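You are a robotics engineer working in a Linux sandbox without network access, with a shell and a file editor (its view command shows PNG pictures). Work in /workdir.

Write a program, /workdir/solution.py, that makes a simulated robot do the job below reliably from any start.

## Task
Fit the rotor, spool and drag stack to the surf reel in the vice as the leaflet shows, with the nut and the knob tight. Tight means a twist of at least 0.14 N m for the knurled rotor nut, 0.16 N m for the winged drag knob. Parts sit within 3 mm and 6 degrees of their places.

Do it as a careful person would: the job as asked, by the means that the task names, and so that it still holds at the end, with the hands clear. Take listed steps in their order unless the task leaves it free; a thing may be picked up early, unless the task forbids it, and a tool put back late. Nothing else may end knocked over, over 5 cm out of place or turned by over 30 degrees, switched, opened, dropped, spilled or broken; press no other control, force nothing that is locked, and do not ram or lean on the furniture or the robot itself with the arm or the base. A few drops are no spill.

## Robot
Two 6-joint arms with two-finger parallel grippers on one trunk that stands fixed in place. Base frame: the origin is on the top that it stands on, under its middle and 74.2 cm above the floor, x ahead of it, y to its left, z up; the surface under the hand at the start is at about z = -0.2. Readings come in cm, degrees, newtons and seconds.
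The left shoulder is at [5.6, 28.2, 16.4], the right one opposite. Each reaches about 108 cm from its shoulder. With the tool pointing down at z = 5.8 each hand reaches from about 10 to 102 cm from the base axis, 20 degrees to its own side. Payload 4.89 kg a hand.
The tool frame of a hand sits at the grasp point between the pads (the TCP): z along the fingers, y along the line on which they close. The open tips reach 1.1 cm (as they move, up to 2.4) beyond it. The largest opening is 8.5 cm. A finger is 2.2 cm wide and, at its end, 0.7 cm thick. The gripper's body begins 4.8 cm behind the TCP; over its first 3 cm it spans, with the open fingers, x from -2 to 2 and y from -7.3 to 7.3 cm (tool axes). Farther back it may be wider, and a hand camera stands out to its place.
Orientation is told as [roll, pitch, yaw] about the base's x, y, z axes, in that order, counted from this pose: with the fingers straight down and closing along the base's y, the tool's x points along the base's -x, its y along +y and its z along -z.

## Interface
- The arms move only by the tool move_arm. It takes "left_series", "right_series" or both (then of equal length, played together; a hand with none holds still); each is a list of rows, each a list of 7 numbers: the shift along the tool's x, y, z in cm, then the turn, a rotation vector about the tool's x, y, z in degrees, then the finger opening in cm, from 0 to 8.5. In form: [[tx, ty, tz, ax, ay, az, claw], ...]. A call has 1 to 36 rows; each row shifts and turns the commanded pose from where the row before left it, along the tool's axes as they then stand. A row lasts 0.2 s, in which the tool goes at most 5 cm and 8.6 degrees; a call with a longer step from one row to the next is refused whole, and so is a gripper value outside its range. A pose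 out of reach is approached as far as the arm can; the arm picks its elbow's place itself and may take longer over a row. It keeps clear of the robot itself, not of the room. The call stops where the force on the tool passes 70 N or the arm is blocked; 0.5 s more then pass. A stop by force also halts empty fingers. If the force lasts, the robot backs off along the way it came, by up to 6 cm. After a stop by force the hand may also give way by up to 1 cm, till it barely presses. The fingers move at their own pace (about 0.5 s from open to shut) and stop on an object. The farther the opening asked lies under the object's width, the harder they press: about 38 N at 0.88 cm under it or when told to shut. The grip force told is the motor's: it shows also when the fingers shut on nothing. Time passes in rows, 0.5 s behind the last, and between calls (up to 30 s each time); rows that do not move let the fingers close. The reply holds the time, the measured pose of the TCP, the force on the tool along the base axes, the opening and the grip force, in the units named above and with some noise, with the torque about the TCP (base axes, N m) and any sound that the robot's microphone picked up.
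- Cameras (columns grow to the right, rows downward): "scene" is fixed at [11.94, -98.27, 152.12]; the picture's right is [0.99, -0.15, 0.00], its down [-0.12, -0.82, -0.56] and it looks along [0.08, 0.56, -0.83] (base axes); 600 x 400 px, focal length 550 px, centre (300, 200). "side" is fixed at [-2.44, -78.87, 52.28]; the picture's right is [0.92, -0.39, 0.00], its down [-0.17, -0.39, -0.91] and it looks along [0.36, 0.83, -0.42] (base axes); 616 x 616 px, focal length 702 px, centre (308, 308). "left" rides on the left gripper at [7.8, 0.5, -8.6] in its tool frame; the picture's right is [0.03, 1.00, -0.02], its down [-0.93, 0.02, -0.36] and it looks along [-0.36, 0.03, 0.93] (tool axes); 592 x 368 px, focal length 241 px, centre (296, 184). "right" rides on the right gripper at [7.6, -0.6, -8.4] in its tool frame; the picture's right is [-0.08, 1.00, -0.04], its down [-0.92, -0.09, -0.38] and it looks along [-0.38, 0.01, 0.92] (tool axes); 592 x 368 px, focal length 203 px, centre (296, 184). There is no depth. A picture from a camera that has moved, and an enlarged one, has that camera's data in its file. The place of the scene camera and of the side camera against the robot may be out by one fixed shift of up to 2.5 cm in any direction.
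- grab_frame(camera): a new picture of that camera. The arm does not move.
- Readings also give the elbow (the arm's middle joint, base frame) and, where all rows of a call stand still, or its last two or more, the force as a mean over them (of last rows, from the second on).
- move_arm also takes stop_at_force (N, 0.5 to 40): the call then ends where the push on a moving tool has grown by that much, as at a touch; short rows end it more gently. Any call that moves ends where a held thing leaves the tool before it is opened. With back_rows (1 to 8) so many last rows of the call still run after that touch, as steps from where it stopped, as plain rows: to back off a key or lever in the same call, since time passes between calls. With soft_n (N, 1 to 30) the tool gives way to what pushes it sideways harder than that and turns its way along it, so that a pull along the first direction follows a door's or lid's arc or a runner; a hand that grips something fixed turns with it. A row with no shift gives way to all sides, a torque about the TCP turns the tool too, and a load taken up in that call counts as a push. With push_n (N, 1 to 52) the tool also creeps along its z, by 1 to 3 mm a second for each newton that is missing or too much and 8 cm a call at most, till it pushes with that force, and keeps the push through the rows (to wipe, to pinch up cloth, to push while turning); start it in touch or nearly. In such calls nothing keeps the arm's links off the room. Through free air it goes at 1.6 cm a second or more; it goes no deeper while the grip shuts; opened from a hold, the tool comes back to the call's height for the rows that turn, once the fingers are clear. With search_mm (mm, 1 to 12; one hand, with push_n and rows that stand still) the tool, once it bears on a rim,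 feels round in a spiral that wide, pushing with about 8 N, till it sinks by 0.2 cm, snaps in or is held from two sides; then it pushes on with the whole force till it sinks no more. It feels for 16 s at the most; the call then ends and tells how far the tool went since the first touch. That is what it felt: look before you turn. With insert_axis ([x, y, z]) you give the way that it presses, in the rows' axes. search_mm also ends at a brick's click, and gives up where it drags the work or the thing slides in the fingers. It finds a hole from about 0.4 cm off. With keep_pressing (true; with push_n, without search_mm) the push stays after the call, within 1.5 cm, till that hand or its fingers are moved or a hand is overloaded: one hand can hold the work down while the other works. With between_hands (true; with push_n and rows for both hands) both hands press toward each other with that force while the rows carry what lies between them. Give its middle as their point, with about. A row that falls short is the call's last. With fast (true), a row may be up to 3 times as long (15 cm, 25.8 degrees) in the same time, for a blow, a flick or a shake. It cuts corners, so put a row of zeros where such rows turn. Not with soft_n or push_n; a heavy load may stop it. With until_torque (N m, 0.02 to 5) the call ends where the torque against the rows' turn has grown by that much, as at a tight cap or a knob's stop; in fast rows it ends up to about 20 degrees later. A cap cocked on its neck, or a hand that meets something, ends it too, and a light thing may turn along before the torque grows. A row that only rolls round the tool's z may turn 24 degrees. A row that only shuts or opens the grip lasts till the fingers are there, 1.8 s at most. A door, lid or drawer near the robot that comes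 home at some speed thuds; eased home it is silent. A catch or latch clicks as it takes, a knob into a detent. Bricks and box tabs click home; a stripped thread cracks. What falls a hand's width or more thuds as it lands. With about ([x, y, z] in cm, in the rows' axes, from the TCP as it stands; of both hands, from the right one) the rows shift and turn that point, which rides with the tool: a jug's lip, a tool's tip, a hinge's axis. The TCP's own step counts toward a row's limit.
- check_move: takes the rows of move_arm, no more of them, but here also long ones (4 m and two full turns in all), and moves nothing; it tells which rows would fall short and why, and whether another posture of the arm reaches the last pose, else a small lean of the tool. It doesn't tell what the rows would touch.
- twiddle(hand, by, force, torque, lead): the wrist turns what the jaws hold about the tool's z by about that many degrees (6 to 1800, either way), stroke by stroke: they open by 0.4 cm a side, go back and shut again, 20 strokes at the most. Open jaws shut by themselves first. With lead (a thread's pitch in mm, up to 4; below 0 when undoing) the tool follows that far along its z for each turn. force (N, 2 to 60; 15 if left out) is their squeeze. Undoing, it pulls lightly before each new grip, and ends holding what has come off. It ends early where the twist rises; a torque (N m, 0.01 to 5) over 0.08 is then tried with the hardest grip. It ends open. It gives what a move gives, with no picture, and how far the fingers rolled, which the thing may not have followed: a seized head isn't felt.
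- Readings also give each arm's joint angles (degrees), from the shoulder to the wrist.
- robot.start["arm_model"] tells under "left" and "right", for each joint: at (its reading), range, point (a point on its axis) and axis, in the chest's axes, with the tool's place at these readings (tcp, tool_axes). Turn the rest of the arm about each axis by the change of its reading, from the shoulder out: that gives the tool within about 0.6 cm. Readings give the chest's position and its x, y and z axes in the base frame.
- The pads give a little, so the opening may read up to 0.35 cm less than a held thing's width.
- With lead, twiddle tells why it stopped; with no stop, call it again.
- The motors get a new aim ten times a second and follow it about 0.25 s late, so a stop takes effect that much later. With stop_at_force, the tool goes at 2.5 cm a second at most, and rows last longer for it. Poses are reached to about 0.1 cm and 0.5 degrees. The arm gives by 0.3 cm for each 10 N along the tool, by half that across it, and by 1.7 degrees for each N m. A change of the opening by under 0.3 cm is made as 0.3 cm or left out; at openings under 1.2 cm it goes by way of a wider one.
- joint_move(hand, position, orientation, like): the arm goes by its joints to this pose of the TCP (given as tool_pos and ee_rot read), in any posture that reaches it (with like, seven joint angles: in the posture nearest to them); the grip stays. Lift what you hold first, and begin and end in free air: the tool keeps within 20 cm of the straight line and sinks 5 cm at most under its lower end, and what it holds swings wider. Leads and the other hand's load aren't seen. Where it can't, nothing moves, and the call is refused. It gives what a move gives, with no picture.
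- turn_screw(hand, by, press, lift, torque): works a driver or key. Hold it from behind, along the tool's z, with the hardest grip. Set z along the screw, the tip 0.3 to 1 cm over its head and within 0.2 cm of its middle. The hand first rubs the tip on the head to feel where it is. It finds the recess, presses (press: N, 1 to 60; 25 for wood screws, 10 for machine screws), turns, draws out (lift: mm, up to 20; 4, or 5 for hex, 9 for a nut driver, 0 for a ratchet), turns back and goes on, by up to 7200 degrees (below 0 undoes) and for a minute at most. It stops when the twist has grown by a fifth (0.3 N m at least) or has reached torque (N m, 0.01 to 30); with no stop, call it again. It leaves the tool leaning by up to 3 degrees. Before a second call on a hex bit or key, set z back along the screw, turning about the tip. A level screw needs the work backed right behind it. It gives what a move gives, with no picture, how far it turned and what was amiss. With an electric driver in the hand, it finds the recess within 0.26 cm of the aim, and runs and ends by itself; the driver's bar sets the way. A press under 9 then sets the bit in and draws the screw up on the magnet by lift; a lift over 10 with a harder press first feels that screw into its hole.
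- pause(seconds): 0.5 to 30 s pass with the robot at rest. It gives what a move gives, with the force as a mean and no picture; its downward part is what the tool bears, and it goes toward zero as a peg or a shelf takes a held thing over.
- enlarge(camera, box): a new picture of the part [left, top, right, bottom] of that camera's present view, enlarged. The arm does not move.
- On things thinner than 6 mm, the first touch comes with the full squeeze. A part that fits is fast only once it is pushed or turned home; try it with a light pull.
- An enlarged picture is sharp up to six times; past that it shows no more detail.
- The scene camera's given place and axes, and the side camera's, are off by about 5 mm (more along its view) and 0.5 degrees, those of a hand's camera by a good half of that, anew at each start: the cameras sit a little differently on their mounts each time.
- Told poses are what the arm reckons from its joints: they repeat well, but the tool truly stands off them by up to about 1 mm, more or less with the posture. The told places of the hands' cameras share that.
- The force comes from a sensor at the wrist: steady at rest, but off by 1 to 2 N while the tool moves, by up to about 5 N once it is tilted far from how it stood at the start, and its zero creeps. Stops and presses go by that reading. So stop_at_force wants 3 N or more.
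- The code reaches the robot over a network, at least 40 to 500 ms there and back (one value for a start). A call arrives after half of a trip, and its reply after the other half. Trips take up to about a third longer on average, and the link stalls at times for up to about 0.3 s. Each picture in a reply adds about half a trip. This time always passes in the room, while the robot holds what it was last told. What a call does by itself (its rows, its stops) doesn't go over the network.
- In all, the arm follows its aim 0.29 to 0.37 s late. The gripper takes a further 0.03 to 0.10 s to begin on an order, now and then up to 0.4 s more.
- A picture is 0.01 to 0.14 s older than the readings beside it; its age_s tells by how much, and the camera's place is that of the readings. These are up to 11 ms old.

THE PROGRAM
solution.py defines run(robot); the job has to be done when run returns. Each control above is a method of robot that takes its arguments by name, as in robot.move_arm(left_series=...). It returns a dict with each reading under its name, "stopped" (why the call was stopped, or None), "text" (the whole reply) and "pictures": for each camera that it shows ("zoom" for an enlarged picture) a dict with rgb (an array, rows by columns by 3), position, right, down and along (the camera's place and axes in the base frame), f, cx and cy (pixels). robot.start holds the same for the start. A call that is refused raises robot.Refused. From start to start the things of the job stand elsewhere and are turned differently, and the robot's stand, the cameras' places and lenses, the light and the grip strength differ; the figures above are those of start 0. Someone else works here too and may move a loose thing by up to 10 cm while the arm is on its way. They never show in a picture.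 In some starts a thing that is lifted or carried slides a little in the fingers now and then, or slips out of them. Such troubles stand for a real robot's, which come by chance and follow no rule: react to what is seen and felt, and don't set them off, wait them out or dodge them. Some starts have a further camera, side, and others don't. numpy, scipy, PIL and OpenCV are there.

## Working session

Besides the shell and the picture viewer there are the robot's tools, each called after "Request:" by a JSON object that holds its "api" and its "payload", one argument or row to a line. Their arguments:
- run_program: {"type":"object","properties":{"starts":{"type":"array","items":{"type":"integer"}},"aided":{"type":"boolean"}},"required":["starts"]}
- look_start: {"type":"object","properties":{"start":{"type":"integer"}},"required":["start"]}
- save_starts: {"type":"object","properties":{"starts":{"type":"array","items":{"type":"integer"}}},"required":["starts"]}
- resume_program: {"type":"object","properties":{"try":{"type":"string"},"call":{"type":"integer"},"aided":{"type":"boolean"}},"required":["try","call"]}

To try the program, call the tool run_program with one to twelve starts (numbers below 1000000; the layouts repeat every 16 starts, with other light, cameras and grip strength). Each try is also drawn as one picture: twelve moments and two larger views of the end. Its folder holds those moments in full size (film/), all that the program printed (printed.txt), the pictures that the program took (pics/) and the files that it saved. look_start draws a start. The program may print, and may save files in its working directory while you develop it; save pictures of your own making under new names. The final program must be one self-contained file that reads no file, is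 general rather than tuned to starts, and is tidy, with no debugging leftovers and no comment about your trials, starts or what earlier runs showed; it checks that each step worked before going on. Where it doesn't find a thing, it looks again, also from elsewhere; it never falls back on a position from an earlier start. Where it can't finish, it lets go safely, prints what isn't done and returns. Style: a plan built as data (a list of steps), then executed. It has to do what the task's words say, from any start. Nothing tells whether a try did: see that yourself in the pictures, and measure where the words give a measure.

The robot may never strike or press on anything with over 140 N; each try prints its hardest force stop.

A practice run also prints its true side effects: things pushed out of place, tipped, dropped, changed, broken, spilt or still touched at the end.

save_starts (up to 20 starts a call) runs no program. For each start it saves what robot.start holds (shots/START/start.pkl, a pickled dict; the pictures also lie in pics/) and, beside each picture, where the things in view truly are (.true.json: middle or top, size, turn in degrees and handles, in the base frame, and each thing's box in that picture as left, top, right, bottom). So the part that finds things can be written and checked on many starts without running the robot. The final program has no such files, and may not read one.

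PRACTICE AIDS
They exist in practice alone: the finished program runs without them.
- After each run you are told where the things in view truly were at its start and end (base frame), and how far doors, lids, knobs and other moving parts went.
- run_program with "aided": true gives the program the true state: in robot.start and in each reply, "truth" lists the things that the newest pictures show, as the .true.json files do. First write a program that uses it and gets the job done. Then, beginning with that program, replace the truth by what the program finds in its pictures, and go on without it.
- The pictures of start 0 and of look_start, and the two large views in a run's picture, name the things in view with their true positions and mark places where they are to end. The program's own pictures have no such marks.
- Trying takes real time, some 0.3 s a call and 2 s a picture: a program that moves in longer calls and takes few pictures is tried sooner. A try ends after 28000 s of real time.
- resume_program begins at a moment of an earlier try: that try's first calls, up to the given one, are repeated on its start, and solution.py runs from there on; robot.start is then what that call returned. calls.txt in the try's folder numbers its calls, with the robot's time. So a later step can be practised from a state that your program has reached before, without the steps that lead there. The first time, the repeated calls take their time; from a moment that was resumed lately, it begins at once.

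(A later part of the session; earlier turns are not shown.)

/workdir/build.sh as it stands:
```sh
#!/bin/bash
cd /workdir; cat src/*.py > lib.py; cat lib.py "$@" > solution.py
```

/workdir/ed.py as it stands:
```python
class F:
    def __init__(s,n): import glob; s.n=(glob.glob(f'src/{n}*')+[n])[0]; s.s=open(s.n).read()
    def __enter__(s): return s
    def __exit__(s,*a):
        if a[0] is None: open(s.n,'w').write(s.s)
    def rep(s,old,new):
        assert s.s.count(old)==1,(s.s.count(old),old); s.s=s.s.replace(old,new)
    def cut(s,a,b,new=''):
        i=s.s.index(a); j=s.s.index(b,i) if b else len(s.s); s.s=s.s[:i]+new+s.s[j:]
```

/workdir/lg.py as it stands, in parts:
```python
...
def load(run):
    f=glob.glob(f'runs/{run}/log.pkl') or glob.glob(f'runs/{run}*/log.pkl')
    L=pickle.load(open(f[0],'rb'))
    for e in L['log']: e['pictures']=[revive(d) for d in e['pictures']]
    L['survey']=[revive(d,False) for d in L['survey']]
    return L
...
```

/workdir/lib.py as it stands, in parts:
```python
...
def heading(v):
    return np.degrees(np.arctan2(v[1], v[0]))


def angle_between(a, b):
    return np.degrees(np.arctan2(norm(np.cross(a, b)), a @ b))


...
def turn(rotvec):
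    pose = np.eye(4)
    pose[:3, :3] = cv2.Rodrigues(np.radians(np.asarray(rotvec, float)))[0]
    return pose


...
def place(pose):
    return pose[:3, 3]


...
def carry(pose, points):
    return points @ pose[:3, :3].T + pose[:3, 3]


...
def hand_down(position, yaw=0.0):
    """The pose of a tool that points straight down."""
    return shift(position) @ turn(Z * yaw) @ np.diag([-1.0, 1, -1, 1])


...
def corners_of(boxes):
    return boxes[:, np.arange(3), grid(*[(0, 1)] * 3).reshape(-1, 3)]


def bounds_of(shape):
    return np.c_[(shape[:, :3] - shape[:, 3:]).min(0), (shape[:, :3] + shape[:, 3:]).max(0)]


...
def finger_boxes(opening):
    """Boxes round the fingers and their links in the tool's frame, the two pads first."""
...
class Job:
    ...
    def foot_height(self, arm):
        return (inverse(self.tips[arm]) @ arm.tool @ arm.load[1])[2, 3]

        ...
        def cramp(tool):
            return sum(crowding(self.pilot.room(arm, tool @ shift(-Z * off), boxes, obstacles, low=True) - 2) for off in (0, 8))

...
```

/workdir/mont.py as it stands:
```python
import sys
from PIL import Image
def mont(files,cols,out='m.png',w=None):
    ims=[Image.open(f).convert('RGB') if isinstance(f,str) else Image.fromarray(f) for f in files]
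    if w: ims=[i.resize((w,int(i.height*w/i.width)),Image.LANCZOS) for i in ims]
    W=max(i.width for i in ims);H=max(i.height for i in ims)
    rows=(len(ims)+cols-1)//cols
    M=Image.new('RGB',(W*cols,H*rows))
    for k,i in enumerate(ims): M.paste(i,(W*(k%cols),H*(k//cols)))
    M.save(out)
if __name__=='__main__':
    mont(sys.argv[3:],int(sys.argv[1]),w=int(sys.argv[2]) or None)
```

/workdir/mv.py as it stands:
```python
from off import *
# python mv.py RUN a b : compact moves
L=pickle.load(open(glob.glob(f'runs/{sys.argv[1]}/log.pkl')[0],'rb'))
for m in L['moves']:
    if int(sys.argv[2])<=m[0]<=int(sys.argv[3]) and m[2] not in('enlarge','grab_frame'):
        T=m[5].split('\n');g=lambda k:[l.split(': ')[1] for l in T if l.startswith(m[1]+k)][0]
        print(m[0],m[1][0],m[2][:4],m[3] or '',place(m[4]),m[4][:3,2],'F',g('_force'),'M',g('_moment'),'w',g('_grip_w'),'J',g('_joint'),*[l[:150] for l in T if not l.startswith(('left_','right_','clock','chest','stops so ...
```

```bash
cd /workdir && python mv.py 039_start137 1043 1050 | cut -c1-260; cat v2.py lg.py; python v2.py 4 400 039_start137:309,314,322 039_start133:8,17,20
```

```text
1043 l move  [19.58 63.21 10.14] [-0.64 -0.03 -0.77] F [1.0, 0.9, -0.6] M [-0.13, 0.11, 0.12] w 0.99 J [-58.5, -6.4, 0.0, 137.4, 105.8, 122.3, 131.5]
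1044 l move  [32.53 32.77 19.66] [-0.49  0.87  0.08] F [5.1, -0.7, -7.6] M [0.91, 0.45, 0.66] w 0.99 J [22.3, 27.0, 0.0, 105.8, 36.9, 128.0, 19.8]
1045 l move  [32.3  28.54 17.42] [-0.34  0.92  0.18] F [5.7, -1.2, -8.5] M [1.07, 0.27, 0.8] w 0.99 J [30.5, 33.8, 0.0, 103.6, 34.3, 128.7, 8.3]
1046 l move  [32.14 28.52 14.1 ] [-0.34  0.92  0.22] F [5.4, -0.5, -2.8] M [1.14, 0.14, 0.75] w 0.99 J [30.3, 38.8, 0.0, 103.9, 36.3, 128.3, 12.0] stopped in row 6 (left hand): the force on the tool passed its limit at 109 N (the readings are from after the st
1047 l move {'stop_at_force': 4.5} [32.14 28.5  14.11] [-0.34  0.92  0.22] F [5.7, -1.9, -7.5] M [1.16, 0.22, 0.72] w 0.99 J [30.4, 38.7, 0.0, 103.9, 36.5, 128.3, 11.6] stopped in row 2 (left hand): the force on the tool changed by as much as was asked; the co
1048 l move  [32.11 28.43 14.18] [-0.34  0.92  0.22] F [3.5, -4.4, -4.5] M [1.13, 0.16, 0.7] w 1.96 J [30.5, 38.7, 0.0, 103.8, 36.3, 128.2, 11.8] heard: thud
1049 l move {'stop_at_force': 15} [33.7  24.44 13.1 ] [-0.33  0.92  0.22] F [5.4, -1.8, -8.6] M [1.08, 0.24, 0.7] w 2.0 J [33.5, 43.2, 0.0, 96.5, 34.2, 125.4, 10.6]
1050 l move {'stop_at_force': 15} [36.61 25.97 37.6 ] [-0.37 -0.   -0.93] F [-0.1, 0.9, -0.3] M [-0.17, -0.03, 0.09] w 8.53 J [3.8, -10.1, 0.0, 92.0, 59.9, 88.6, 4.8]
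from off import *
# python v2.py cols width RUN:i,i,.. RUN:i ...
ims=[]
for a in sys.argv[3:]:
    r,idx=a.split(':');L=load(r)
    for i in idx.split(','):
        e=L['log'][int(i)]
        for p in e['pictures']:
            im=draw(PARTS[e['part']],e['pose'],p,im=bright(p),text=f"{r} {i} {e['tag']}")
            if '_local' in e['values'] and e['values']['_local'] is not None:
                for u in p.project(e['values']['_clutter'][:,:3]): cv2.circle(im,u.astype(int).tolist(),2,(0,0,255),-1)
                wire(im,p,finger_boxes(PARTS[e['part']].grips[0].width+1)[:2],e['pose']@e['values']['_local'])
            ims.append(im)
mont(ims,int(sys.argv[1]),w=int(sys.argv[2]))
from lib import *
import lib,pickle,glob,sys
from mont import mont
PARTS={p.name:p for p in vars(lib).values() if isinstance(p,Part)}
def revive(d,mask=True):
    p=Picture.__new__(Picture);p.__dict__.update({k:v for k,v in d.items() if k not in('mask','corr')});p.camera=Camera(d['corr'])
    if mask: p.unhidden=np.unpackbits(d['mask'])[:p.size.prod()].reshape(p.rgb.shape[:2]).copy()
    return p
def load(run):
    f=glob.glob(f'runs/{run}/log.pkl') or glob.glob(f'runs/{run}*/log.pkl')
    L=pickle.load(open(f[0],'rb'))
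    for e in L['log']: e['pictures']=[revive(d) for d in e['pictures']]
    L['survey']=[revive(d,False) for d in L['survey']]
    return L
def draw(part,pose,p,col=(255,0,255),im=None,text=None):
    if im is None:
        im=p.rgb.copy()
        c,_=cv2.findContours(1-p.unhidden,cv2.RETR_LIST,cv2.CHAIN_APPROX_NONE);cv2.drawContours(im,c,-1,(0,255,255),1)
    if pose is not None:
      for u in p.project(carry(pose,outline(part,pose,p)[0])):
        if np.abs(u).max()<5000: cv2.circle(im,tuple(np.round((u-.5)*8).astype(int)),7,col,-1,cv2.LINE_AA,3)
    if text: cv2.putText(im,text,(4,16),0,.5,(255,255,0),1,cv2.LINE_AA)
    return im
def show(L,idx,cols=3,w=592):
    ims=[]
    for i in idx:
        e=L['log'][i]
        for p in e['pictures']: ims.append(draw(PARTS[e['part']],e['pose'],p,text=f"{i} {e['tag']}"))
    mont(ims,cols,w=w)
if __name__=='__main__':
    show(load(sys.argv[1]),[int(a) for a in sys.argv[4:]],int(sys.argv[2]),int(sys.argv[3]))
```

View /workdir/m.png

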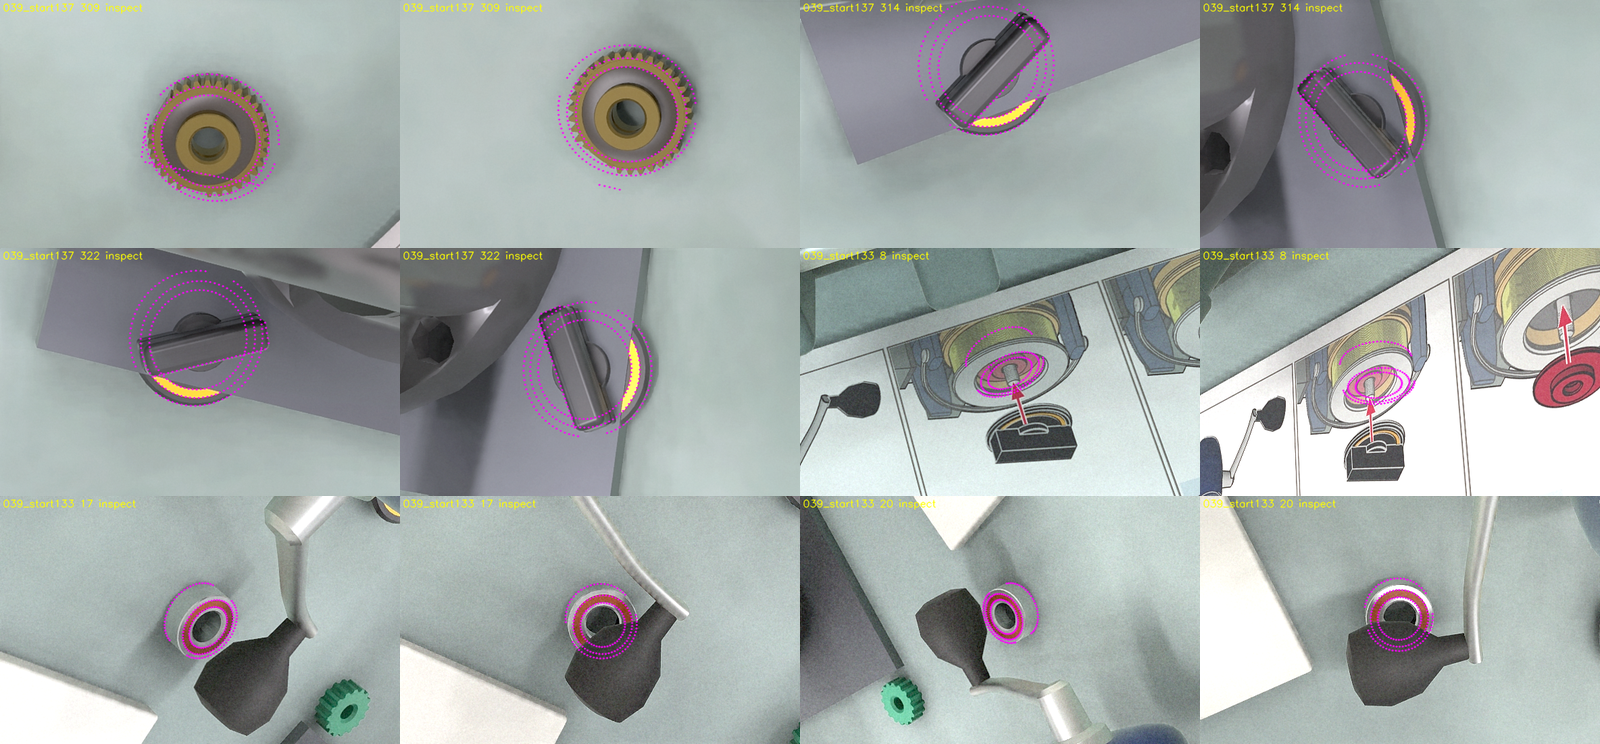

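```bash
cd /workdir && sed -n 270,350p runs/039_start137/printed.txt | grep -E "grasp|held|down|searched|slid|Done|Trying" | sed 's/ at \[.*//; s/text=.*//; s/  */ /g' | cut -c1-150; python mv.py 039_start137 898 910 | cut -c1-150; grep -h gauge runs/039_start137/printed.txt | cut -c1-200
```

```text
Done: fit the surf reel spool.
 [240 c813 t1849] grasp cost=0.05 side=left tilt=0.0 swing=None kind=Grip
 [243 c826 t1870] held support=0.88 colour=0.99 d=[-0.02 0.03 -0.02] r=[-0.29 -1.06 0.03]
 [244 c830 t1876] down hit=True foot=-0.49 F=[-0.8 0.3 0.3]
Done: fit the carbon drag disc.
 [247 c837 t1886] grasp cost=0.03 side=left tilt=0.0 swing=None kind=Grip
 [250 c850 t1908] held support=0.88 colour=0.99 d=[ 0.02 0.01 -0.01] r=[-0.52 -2.02 0.01]
 [251 c854 t1914] down hit=True foot=-0.44 F=[-0.4 0.2 1. ]
Done: fit the steel drag disc.
 [254 c861 t1924] grasp cost=0.03 side=left tilt=0.0 swing=None kind=Grip
 [257 c871 t1942] held support=0.84 colour=0.99 d=[-0.06 -0.03 -0.05] r=[ 0.29 -2.52 0.05]
 [258 c875 t1949] down hit=True foot=-0.37 F=[-0.9 0.3 0.8]
Done: fit the carbon drag disc.
 [261 c882 t1958] grasp cost=0.06 side=left tilt=0.0 swing=None kind=Grip
 [264 c895 t1979] held support=0.73 colour=0.96 d=[-0.13 0.08 -0.07] r=[-0.15 -5.3 -0.21]
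 [265 c897 t1980] held support=0.73 colour=0.93 d=[ 0.05 0.01 -0. ] r=[ 0.29 -0.67 -0.01]
 [266 c901 t1986] down hit=True foot=-0.22 F=[-0.1 0.8 0.5]
 STOP 902 stopped in row 2 (left hand): it sank and bears again, or is held from [35.06 33.89 17.34]
 [267 c902 t1994] searched foot=-0.18 F=[-0.2 -0.1 0.2] 
 [268 c904 t1995] held support=0.73 colour=0.91 d=[-0.01 -0.01 -0.01] r=[-0.18 0.33 0. ]
 [269 c908 t2001] down hit=True foot=-0.19 F=[-0.5 0.8 0.1]
 STOP 909 stopped in row 2 (left hand): it sank and bears again, or is held from [34.58 33.74 17.33]
 [270 c909 t2006] searched foot=-0.18 F=[-0.1 1.2 -0.6] 
 [271 c911 t2008] held support=0.74 colour=0.94 d=[-0.01 0.01 -0.02] r=[-0.01 -0.12 -0.03]
 [272 c915 t2014] down hit=True foot=-0.17 F=[-0.3 0.9 -0.1]
 STOP 916 stopped in row 2 (left hand): it sank and bears again, or is held from [34.55 33.76 17.39]
 [273 c916 t2024] searched foot=-0.1 F=[-0.1 1. -0.7] 
 [274 c918 t2025] held support=0.77 colour=0.93 d=[ 0.04 -0. 0. ] r=[0.32 0.28 0.05]
 [275 c922 t2031] down hit=True foot=-0.17 F=[-0.5 0.4 0.3]
 STOP 923 stopped in row 2 (left hand): it sank and bears again, or is held from [34.77 34.05 17.35]
 [276 c923 t2038] searched foot=-0.14 F=[-0.6 -0.2 -0.4] 
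Trying again: the bronze drag disc does not go over the shaft.
 [278 c938 t2062] grasp cost=0.1 side=left tilt=0.0 swing=None kind=Grip
 [281 c951 t2084] held support=0.9 colour=0.89 d=[-0.02 0.03 -0.03] r=[-0.26 -1.47 -0. ]
 [282 c955 t2090] down hit=True foot=-0.36 F=[-1.4 0.4 -0.3]
Done: fit the bronze drag disc.
 [285 c962 t2099] grasp cost=0.01 side=left tilt=0.0 swing=None kind=Grip
 [288 c975 t2120] held support=0.86 colour=0.99 d=[ 0.02 0. -0.02] r=[-0.16 -1.68 0.01]
 [289 c979 t2125] down hit=True foot=-0.23 F=[-1.3 0.4 0. ]
 STOP 980 stopped in row 2 (left hand): it sank and bears again, or is held from [34.81 34. 17.21]
 [290 c980 t2138] searched foot=-0.42 F=[-1. 0.7 0.4] 
Done: fit the carbon drag disc.
 [293 c987 t2148] grasp cost=2.0 side=left tilt=20.0 swing=None kind=Grip
 [298 c1007 t2188] grasp cost=0.26 side=left tilt=10.0 swing=None kind=Grip
 [301 c1020 t2213] held support=0.9 colour=0.99 d=[ 0.07 -0.01 -0. ] r=[ 0.68 -1.41 0.15]
 [302 c1022 t2216] down hit=True foot=-0.25 F=[-1.3 0.2 -0.2]
 STOP 1023 stopped in row 2 (left hand): it sank and bears again, or is held from [34.55 33.81 17.4 ]
 [303 c1023 t2221] searched foot=-0.23 F=[-0.4 0.3 -0.5] 
Done: fit the pressure plate.
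898 l move  [34.8  33.9  18.05] [-0.03  0.1  -0.99] F [-0.5, 0.7, -0.9] M [-0.12, -0.06, 0.03] w 3.23 J [-5.6, -26.3, 0.0, 134.4, 106.8, 96.0, -74.9]
899 l move  [34.89 33.95 18.03] [-0.04  0.11 -0.99] F [-0.5, 0.4, -1.3] M [-0.07, -0.08, 0.02] w 3.23 J [-5.3, -25.8, 0.0, 134.1, 106.6, 96.4, -74.2]
900 l move  [34.87 33.82 18.01] [-0.04  0.11 -0.99] F [-0.5, 0.7, -1.3] M [-0.12, -0.09, 0.03] w 3.23 J [-5.1, -25.8, 0.0, 134.1, 106.7, 96.4, -73.9]
901 l move {'stop_at_force': 4.5} [34.88 33.81 17.31] [-0.03  0.1  -0.99] F [-0.1, 0.8, 0.5] M [-0.13, -0.02, 0.03] w 3.23 J [-5.4, -25.7, 0.0, 135.2,
902 l move {'push_n': 6, 'insert_axis': [-0.10626407133623322, -0.005206317511689561, 0.9943243139946926], 'search_mm': 3} [35.06 33.89 17.34] [-0.04 
903 l move  [34.83 33.84 18.51] [-0.04  0.1  -0.99] F [-0.5, 0.7, -1.1] M [-0.12, -0.08, 0.04] w 3.23 J [-5.3, -26.3, 0.0, 133.6, 105.8, 96.2, -74.2]
905 l move  [34.85 34.01 18.02] [-0.04  0.11 -0.99] F [-0.7, 0.6, -0.9] M [-0.11, -0.12, 0.02] w 3.23 J [-5.6, -26.1, 0.0, 134.3, 106.7, 96.2, -75.0]
906 l move  [34.83 33.87 18.01] [-0.03  0.1  -0.99] F [-0.5, 0.7, -0.9] M [-0.12, -0.1, 0.05] w 3.23 J [-5.7, -26.3, 0.0, 134.4, 106.9, 95.7, -74.6]
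907 l move  [34.83 33.88 18.01] [-0.03  0.1  -0.99] F [-0.7, 0.8, -0.7] M [-0.14, -0.13, 0.04] w 3.23 J [-5.7, -26.3, 0.0, 134.4, 106.8, 95.7, -74.6]
908 l move {'stop_at_force': 4.5} [34.93 33.91 17.32] [-0.04  0.1  -0.99] F [-0.5, 0.8, 0.1] M [-0.13, -0.1, 0.03] w 3.23 J [-5.4, -25.4, 0.0, 135.0, 
909 l move {'push_n': 6, 'insert_axis': [-0.11146893220632549, -0.0017344513384307259, 0.9937664055658839], 'search_mm': 3} [34.58 33.74 17.33] [-0.03
910 l move  [34.82 33.91 18.48] [-0.03  0.1  -0.99] F [-0.5, 0.3, -1.4] M [-0.05, -0.08, 0.0] w 3.23 J [-5.6, -26.4, 0.0, 133.7, 105.9, 96.1, -74.4]
  [0 c26 t31] gauge x=[0. 0. 0. 0. 0. 0.] good=0.0
  [1 c39 t57] gauge x=[ 0.22  0.27 -0.18 -0.05  0.02  0.5 ] good=1.0 at [34.83 34.01 15.66] tilt 0.0 yaw 0.0
  [2 c39 t57] gauge x=[0. 0. 0. 0. 0. 0.] good=0.0
```

```bash
cd /workdir && python - <<'E'
import glob,re
for f in sorted(glob.glob('runs/03[459]_*/printed.txt')):
    T=open(f).read()
    s=re.findall(r'searched foot=(\S+)',T)
    print(f[5:-12],len(re.findall('Done: fit',T)),' '.join(s),'NOGO'*T.count('does not go over'))
E
```

```text
034_start100 14 -0.24 -0.24 -0.28 
034_start102 13 -3.77 -0.5 -0.59 
034_start106 8 -3.69 -0.29 
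034_start107 14  
034_start108 14 -0.58 -0.54 
034_start111 14 -0.5 -0.66 
034_start112 14 -0.59 
034_start115 14 -0.52 
034_start117 5  
034_start120 14 -0.57 
034_start126 14 -0.59 
034_start98 14 -0.51 
035_start106 14 -0.52 
035_start128 14 -0.39 -0.31 
035_start129 6  
035_start131 14 -0.37 -0.37 
035_start132 14 -0.19 -0.18 -0.15 -0.17 -0.36 -0.31 NOGO
035_start133 14  
035_start134 14 -0.36 -0.28 
035_start135 14 -0.47 
035_start137 14 -0.42 -0.38 
035_start138 14 -0.27 -0.52 -0.48 
035_start140 14 -3.76 -0.46 -0.57 
035_start141 14  
039_start131 14 -0.36 -0.43 -0.44 
039_start133 0  
039_start134 14  
039_start135 14 -0.42 
039_start137 13 -1.64 -0.18 -0.18 -0.1 -0.14 -0.42 -0.23 NOGO
039_start140 1  
```

```bash
cd /workdir && cat > t45.py <<'E'
# height of the lowest pad corner when a disc's way down ends
from off import *
import re
for f in sorted(glob.glob(f'runs/{sys.argv[1]}*/log.pkl')):
    L=pickle.load(open(f,'rb'));T=open(f[:-7]+'printed.txt').read()
    if 'Done: fit the surf reel spool' not in T: continue
    T=T[T.index('Done: fit the surf reel spool'):].split('Done: fit the pressure')[0]
    M={m[0]:m for m in L['moves']};o=[]
    for c,foot in re.findall(r'c(\d+) t\d+\] down hit=\w+ foot=(\S+)',T):
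        m=M[int(c)];z=carry(m[4],corners_of(finger_boxes(3.23)[:2]))[...,2].min()-L['tips'][m[1]][2,3]
        o.append(f'{foot}/{z:.2f}({angle_between(-Z,m[4][:3,2]):.0f})')
    print(f[5:-8],*o)
E
python t45.py 035; python t45.py 039
```

```text
035_start106 -0.37/-0.90(21) -0.48/-0.90(1) -0.26/-0.65(1) -0.31/-0.89(12) -0.6/-0.92(1) -0.6/-0.89(1)
035_start128 -0.47/-0.83(1) -0.5/-0.86(2) -0.23/-0.72(1) -0.2/-0.75(11) -0.48/-0.84(1) -0.42/-0.82(1)
035_start131 -0.22/-0.68(1) -0.47/-0.82(2) -0.37/-0.82(1) -0.42/-0.80(1) -0.24/-0.68(1) -0.5/-0.83(1)
035_start132 -0.49/-0.84(1) -0.2/-0.82(12) -0.19/-0.84(13) -0.19/-0.83(13) -0.18/-0.82(13) -0.27/-0.77(11) -0.43/-0.82(1) -0.31/-0.85(11) -0.28/-0.83(11) -0.41/-0.86(1)
035_start133 -0.33/-0.81(11) -0.47/-0.84(1) -0.4/-0.81(1) -0.43/-0.86(1) -0.45/-0.83(2) -0.46/-0.82(1)
035_start134 -0.23/-0.73(2) -0.5/-0.86(1) -0.46/-0.85(1) -0.42/-0.85(1) -0.45/-0.86(1) -0.28/-0.86(8)
035_start135 -0.22/-0.58(1) -0.47/-0.91(3) -0.46/-0.88(1) -0.54/-0.90(1) -0.47/-0.90(1) -0.47/-0.89(1)
035_start137 -0.2/-0.62(2) -0.52/-0.88(2) -0.42/-0.86(1) -0.14/-0.63(2) -0.47/-0.88(2) -0.3/-0.84(1)
035_start138 -0.22/-0.80(21) -0.25/-0.59(2) -0.47/-0.87(1) -0.31/-0.87(11) -0.22/-0.62(1) -0.44/-0.85(3)
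035_start140 -0.48/-0.90(1) -0.49/-0.91(1) -0.49/-0.87(0) -0.25/-0.67(1) -0.45/-0.88(0) -0.54/-0.89(0)
035_start141 -0.43/-0.82(1) -0.46/-0.84(1) -0.35/-0.84(1) -0.48/-0.86(1) -0.48/-0.85(1) -0.46/-0.84(0)
039_start131 -0.25/-0.70(1) -0.23/-0.58(2) -0.48/-0.81(1) -0.46/-0.81(1) -0.26/-0.62(1) -0.34/-0.83(9)
039_start134 -0.47/-0.87(1) -0.36/-0.89(2) -0.44/-0.88(2) -0.49/-0.86(1) -0.43/-0.87(1) -0.44/-0.89(10)
039_start135 -0.2/-0.63(1) -0.51/-0.84(2) -0.4/-0.84(1) -0.48/-0.83(2) -0.41/-0.82(2) -0.33/-0.83(10)
039_start137 -0.49/-0.83(1) -0.44/-0.82(2) -0.37/-0.82(2) -0.22/-0.82(6) -0.19/-0.81(6) -0.17/-0.81(6) -0.17/-0.80(6) -0.36/-0.80(2) -0.23/-0.66(2) -0.25/-0.82(11)
```

```bash
cd /workdir && python - <<'E'
from ed import F
with F('g') as f:
    f.rep('''        upward = (laid @ arm.load[1])[:3, 2]
        next_hold = hand_down(place(laid), heading(upward)) @ turn(Y * (50 if upward[2] < 0.15 else 0))
''','''        next_hold = hand_down(place(laid), heading((laid @ arm.load[1])[:3, 2]))
''')
    f.rep("costs = [cost + cramp(stand @ laid) + min(cramp(stand @ next_hold), 4) for cost, stand in stands]",
'''costs = [cost + cramp(stand @ laid) + min(cramp(stand @ next_hold), 6) + min(cramp(stand @ next_hold @ turn(Y * 50)), 2)
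                 for cost, stand in stands]''')
    f.rep('''    def rise(self, arm):''','''    def has_entered(self, arm):
        """Whether the shaft is well inside the part's bore, or as far as it gets before the fingertips meet the stack."""
        fingertips = carry(arm.tool, corners_of(finger_boxes(arm.opening)[:2]))[..., 2].min()
        grounded = any(fingertips < bounds_of(shape)[2, 1] + 0.03 for shape in self.bench.fitted)
        return self.foot_height(arm) < (-0.13 if grounded else -0.3)

    def rise(self, arm):''')
    f.rep('''            if self.foot_height(arm) > -0.3:
''','''            if not (entered := self.has_entered(arm)):
''')
    f.rep('''            if self.foot_height(arm) < -0.2:''','''            if entered or self.foot_height(arm) < -0.2:''')
    f.rep('''        for attempt in range(4):
            for _ in range(4):''','''        for _ in range(4):
            for _ in range(4):''')
E
./build.sh x_trace.py; cat src/c_vision.py | head -150
```

```text
# ---------------------------------------------------------------- pictures

BENCH_COLOUR = np.array([135, 150, 146])
COARSE = 2   # by how much a picture is shrunk for a wide search


def lookup(image, pixels):
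    """The image's values at these pixel places, nought outside it."""
    flat = pixels.reshape(-1, pixels.shape[-2], 2).astype(np.float32) - 0.5
    values = cv2.remap(image, flat, None, cv2.INTER_LINEAR)
    return values.reshape(pixels.shape[:-1] + image.shape[2:])


class Picture:
    """A picture from a hand's camera, placed with that camera's present calibration."""

    def __init__(self, raw, camera, tool, opening):
        self.camera, self.tool, self.opening = camera, tool, opening
        self.rgb = np.asarray(raw["rgb"], np.uint8)
        self.size = np.array(self.rgb.shape[1::-1])
        self.f, self.centre = raw["f"], np.array([raw["cx"], raw["cy"]])
        self.told = frame(raw["right"], raw["down"], raw["along"], raw["position"])

    @property
    def pose(self):
        return self.told @ self.camera.correction

    def project(self, points):
        local = carry(inverse(self.pose), points)
        return self.centre + self.f * local[..., :2] / np.maximum(local[..., 2:], 0.1)

    def rays(self, pixels):
        local = np.concatenate([(pixels - self.centre) / self.f, np.ones_like(pixels[..., :1])], -1)
        return unit(local @ self.pose[:3, :3].T)

    def shows(self, pixels):
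        return lookup(self.unhidden, pixels) > 0

    def mask(self, shape, point):
        """Marks as hidden what this shape covers in front of the point."""
        depths = carry(inverse(self.pose), shape[:, :3])[:, 2]
        ahead = (depths > 2 * shape[:, 3] + 0.3) & (depths < carry(inverse(self.pose), point)[2] - 1.5)
        for pixel, radius in zip(self.project(shape[ahead, :3]), self.f * (shape[ahead, 3] + 0.1) / depths[ahead]):
            cv2.circle(self.unhidden, pixel.astype(int).tolist(), int(radius), 0, -1)

    @cached_property
    def unhidden(self):
        """0 where the hand's own fingers or other known things hide the view, else 1."""
        mask = np.ones(self.rgb.shape[:2], np.uint8)
        for corners in self.project(carry(self.tool, corners_of(finger_boxes(self.opening)))):
            cv2.fillConvexPoly(mask, cv2.convexHull(corners.astype(np.int32)), 0)
        return mask

    @cached_property
    def colours(self):
        """The picture with exposure and colour cast taken out, reckoned from the pale bench in it."""
        sample = cv2.blur(self.rgb, (7, 7))[::4, ::4].reshape(-1, 3) + 1.0
        bright = sample[sample.min(1) > 0.45 * np.percentile(sample.min(1), 95)]
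        green = np.log(bright[:, 1] / bright[:, 0])
        low, high = np.percentile(green, [65, 90])
        bench = np.median(bright[(green >= low) & (green <= high)], axis=0)
        return (self.rgb * (BENCH_COLOUR / bench)).astype(np.float32)

    @cached_property
    def grain(self):
        """The contrast that noise alone makes from one pixel to the next."""
        rows = self.colours[::4]
        return np.median(norm(ndimage.gaussian_filter1d(rows, 1.0, axis=1, order=1)) / (rows.mean(2) + 20))

    @cached_property
    def hsv(self):
        return cv2.cvtColor(cv2.GaussianBlur(self.colours, (0, 0), 0.7), cv2.COLOR_RGB2HSV)

    @cached_property
    def edges(self):
        return 2.5 * cv2.GaussianBlur(edge_field(self.colours, 0.03), (0, 0), 1.0)

    @cached_property
    def coarse_edges(self):
        small = cv2.resize(self.colours, None, fx=1 / COARSE, fy=1 / COARSE, interpolation=cv2.INTER_AREA)
        shown = cv2.resize(self.unhidden, small.shape[1::-1])[..., None]
        return cv2.GaussianBlur(edge_field(small, 0.03) * shown, (0, 0), 1.2)

    def from_above(self, image, chart, height):
        """An image of this picture's size, redrawn on the chart as if all of it lay at this height."""
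        corners = np.array([[0, 0], [1, 0], [0, 1]])
        origin, right, down = carry(inverse(self.pose), np.c_[chart.places(corners), np.full(3, height)])
        lens = np.array([[self.f, 0, self.centre[0] - 0.5], [0, self.f, self.centre[1] - 0.5], [0, 0, 1]])
        warp = lens @ np.c_[down - origin, right - origin, origin]
        return cv2.warpPerspective(image, warp, chart.shape[::-1], flags=cv2.INTER_LINEAR | cv2.WARP_INVERSE_MAP)

    def levelled(self, target, reach):
        """The ground round the target as a camera in the same place would show it looking straight down."""
        chart, eye = Chart(target - reach, target + reach, 0.1), place(self.pose)
        cy, cx = (eye[:2] - chart.low) / chart.cell + 0.5
        raw = dict(rgb=self.from_above(self.rgb, chart, target[2]), f=(eye[2] - target[2]) / chart.cell, cx=cx, cy=cy,
                   right=Y, down=X, along=-Z, position=eye)
        return Picture(raw, Camera(), self.tool, self.opening)


class Chart:
    """A raster over a level rectangle; its first index runs along x, its second along y."""

    def __init__(self, low, high, cell):
        self.low, self.cell = np.array(low[:2], float), cell
        self.shape = tuple(int(n) for n in (np.array(high[:2]) - self.low) / cell)

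    def places(self, indices):
        return self.low + self.cell * np.asarray(indices)


def is_bare(colours):
    """Where the colours are those of the bare bench, lit or shaded."""
    red, green, blue = np.moveaxis(np.log((colours + 1) / BENCH_COLOUR), -1, 0)
    return (np.abs(green - red - 0.02) < 0.065) & (np.abs(green - blue) < 0.07) & (np.abs(green + 0.15) < 0.55)


def edge_field(colours, faint):
    """Thin edges of a picture as (cos, sin) of twice their normal's angle, up to 1 long."""
    smooth = cv2.GaussianBlur(np.log(colours + 20), (0, 0), 1.0)
    gx, gy = cv2.Sobel(smooth, -1, 1, 0) / 8, cv2.Sobel(smooth, -1, 0, 1) / 8
    double = np.dstack([(gx * gx - gy * gy).sum(2), (2 * gx * gy).sum(2)])
    strength = np.sqrt(norm(double))
    normal = np.arctan2(double[..., 1], double[..., 0]) / 2
    step = np.dstack([np.cos(normal), np.sin(normal)])
    pixels = grid(*map(np.arange, strength.shape))[..., ::-1] + 0.5
    ridge = (strength >= lookup(strength, pixels + step)) & (strength > lookup(strength, pixels - step))
    weight = ridge * strength ** 2 / (strength ** 2 + faint ** 2)
    return (unit(double) * weight[..., None]).astype(np.float32)


# ---------------------------------------------------------------- fitting a part's edges

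def outline(part, pose, picture):
    """Points on the part's visible edges (its own frame), their normals in the picture, their play in pixels."""
    eye = carry(inverse(pose @ part.stance), place(picture.pose))
    pieces = [edge.seen_from(eye) for edge in part.edges]
    points, tangents = map(np.concatenate, zip(*pieces))
    points, onward = carry(part.stance, points), carry(part.stance, points + 0.01 * tangents)
    rough = np.repeat([edge.rough for edge in part.edges], [len(piece[0]) for piece in pieces])
    pixels = picture.project(carry(pose, points))
    along = unit(picture.project(carry(pose, onward)) - pixels)
    play = np.hypot(0.7, np.hypot(rough, 0.012) * picture.f / norm(eye))
    return points, along[:, ::-1] * [1, -1], play


def doubled(normals):
    return np.stack([normals[..., 0] ** 2 - normals[..., 1] ** 2, 2 * normals[..., 0] * normals[..., 1]], -1)
```

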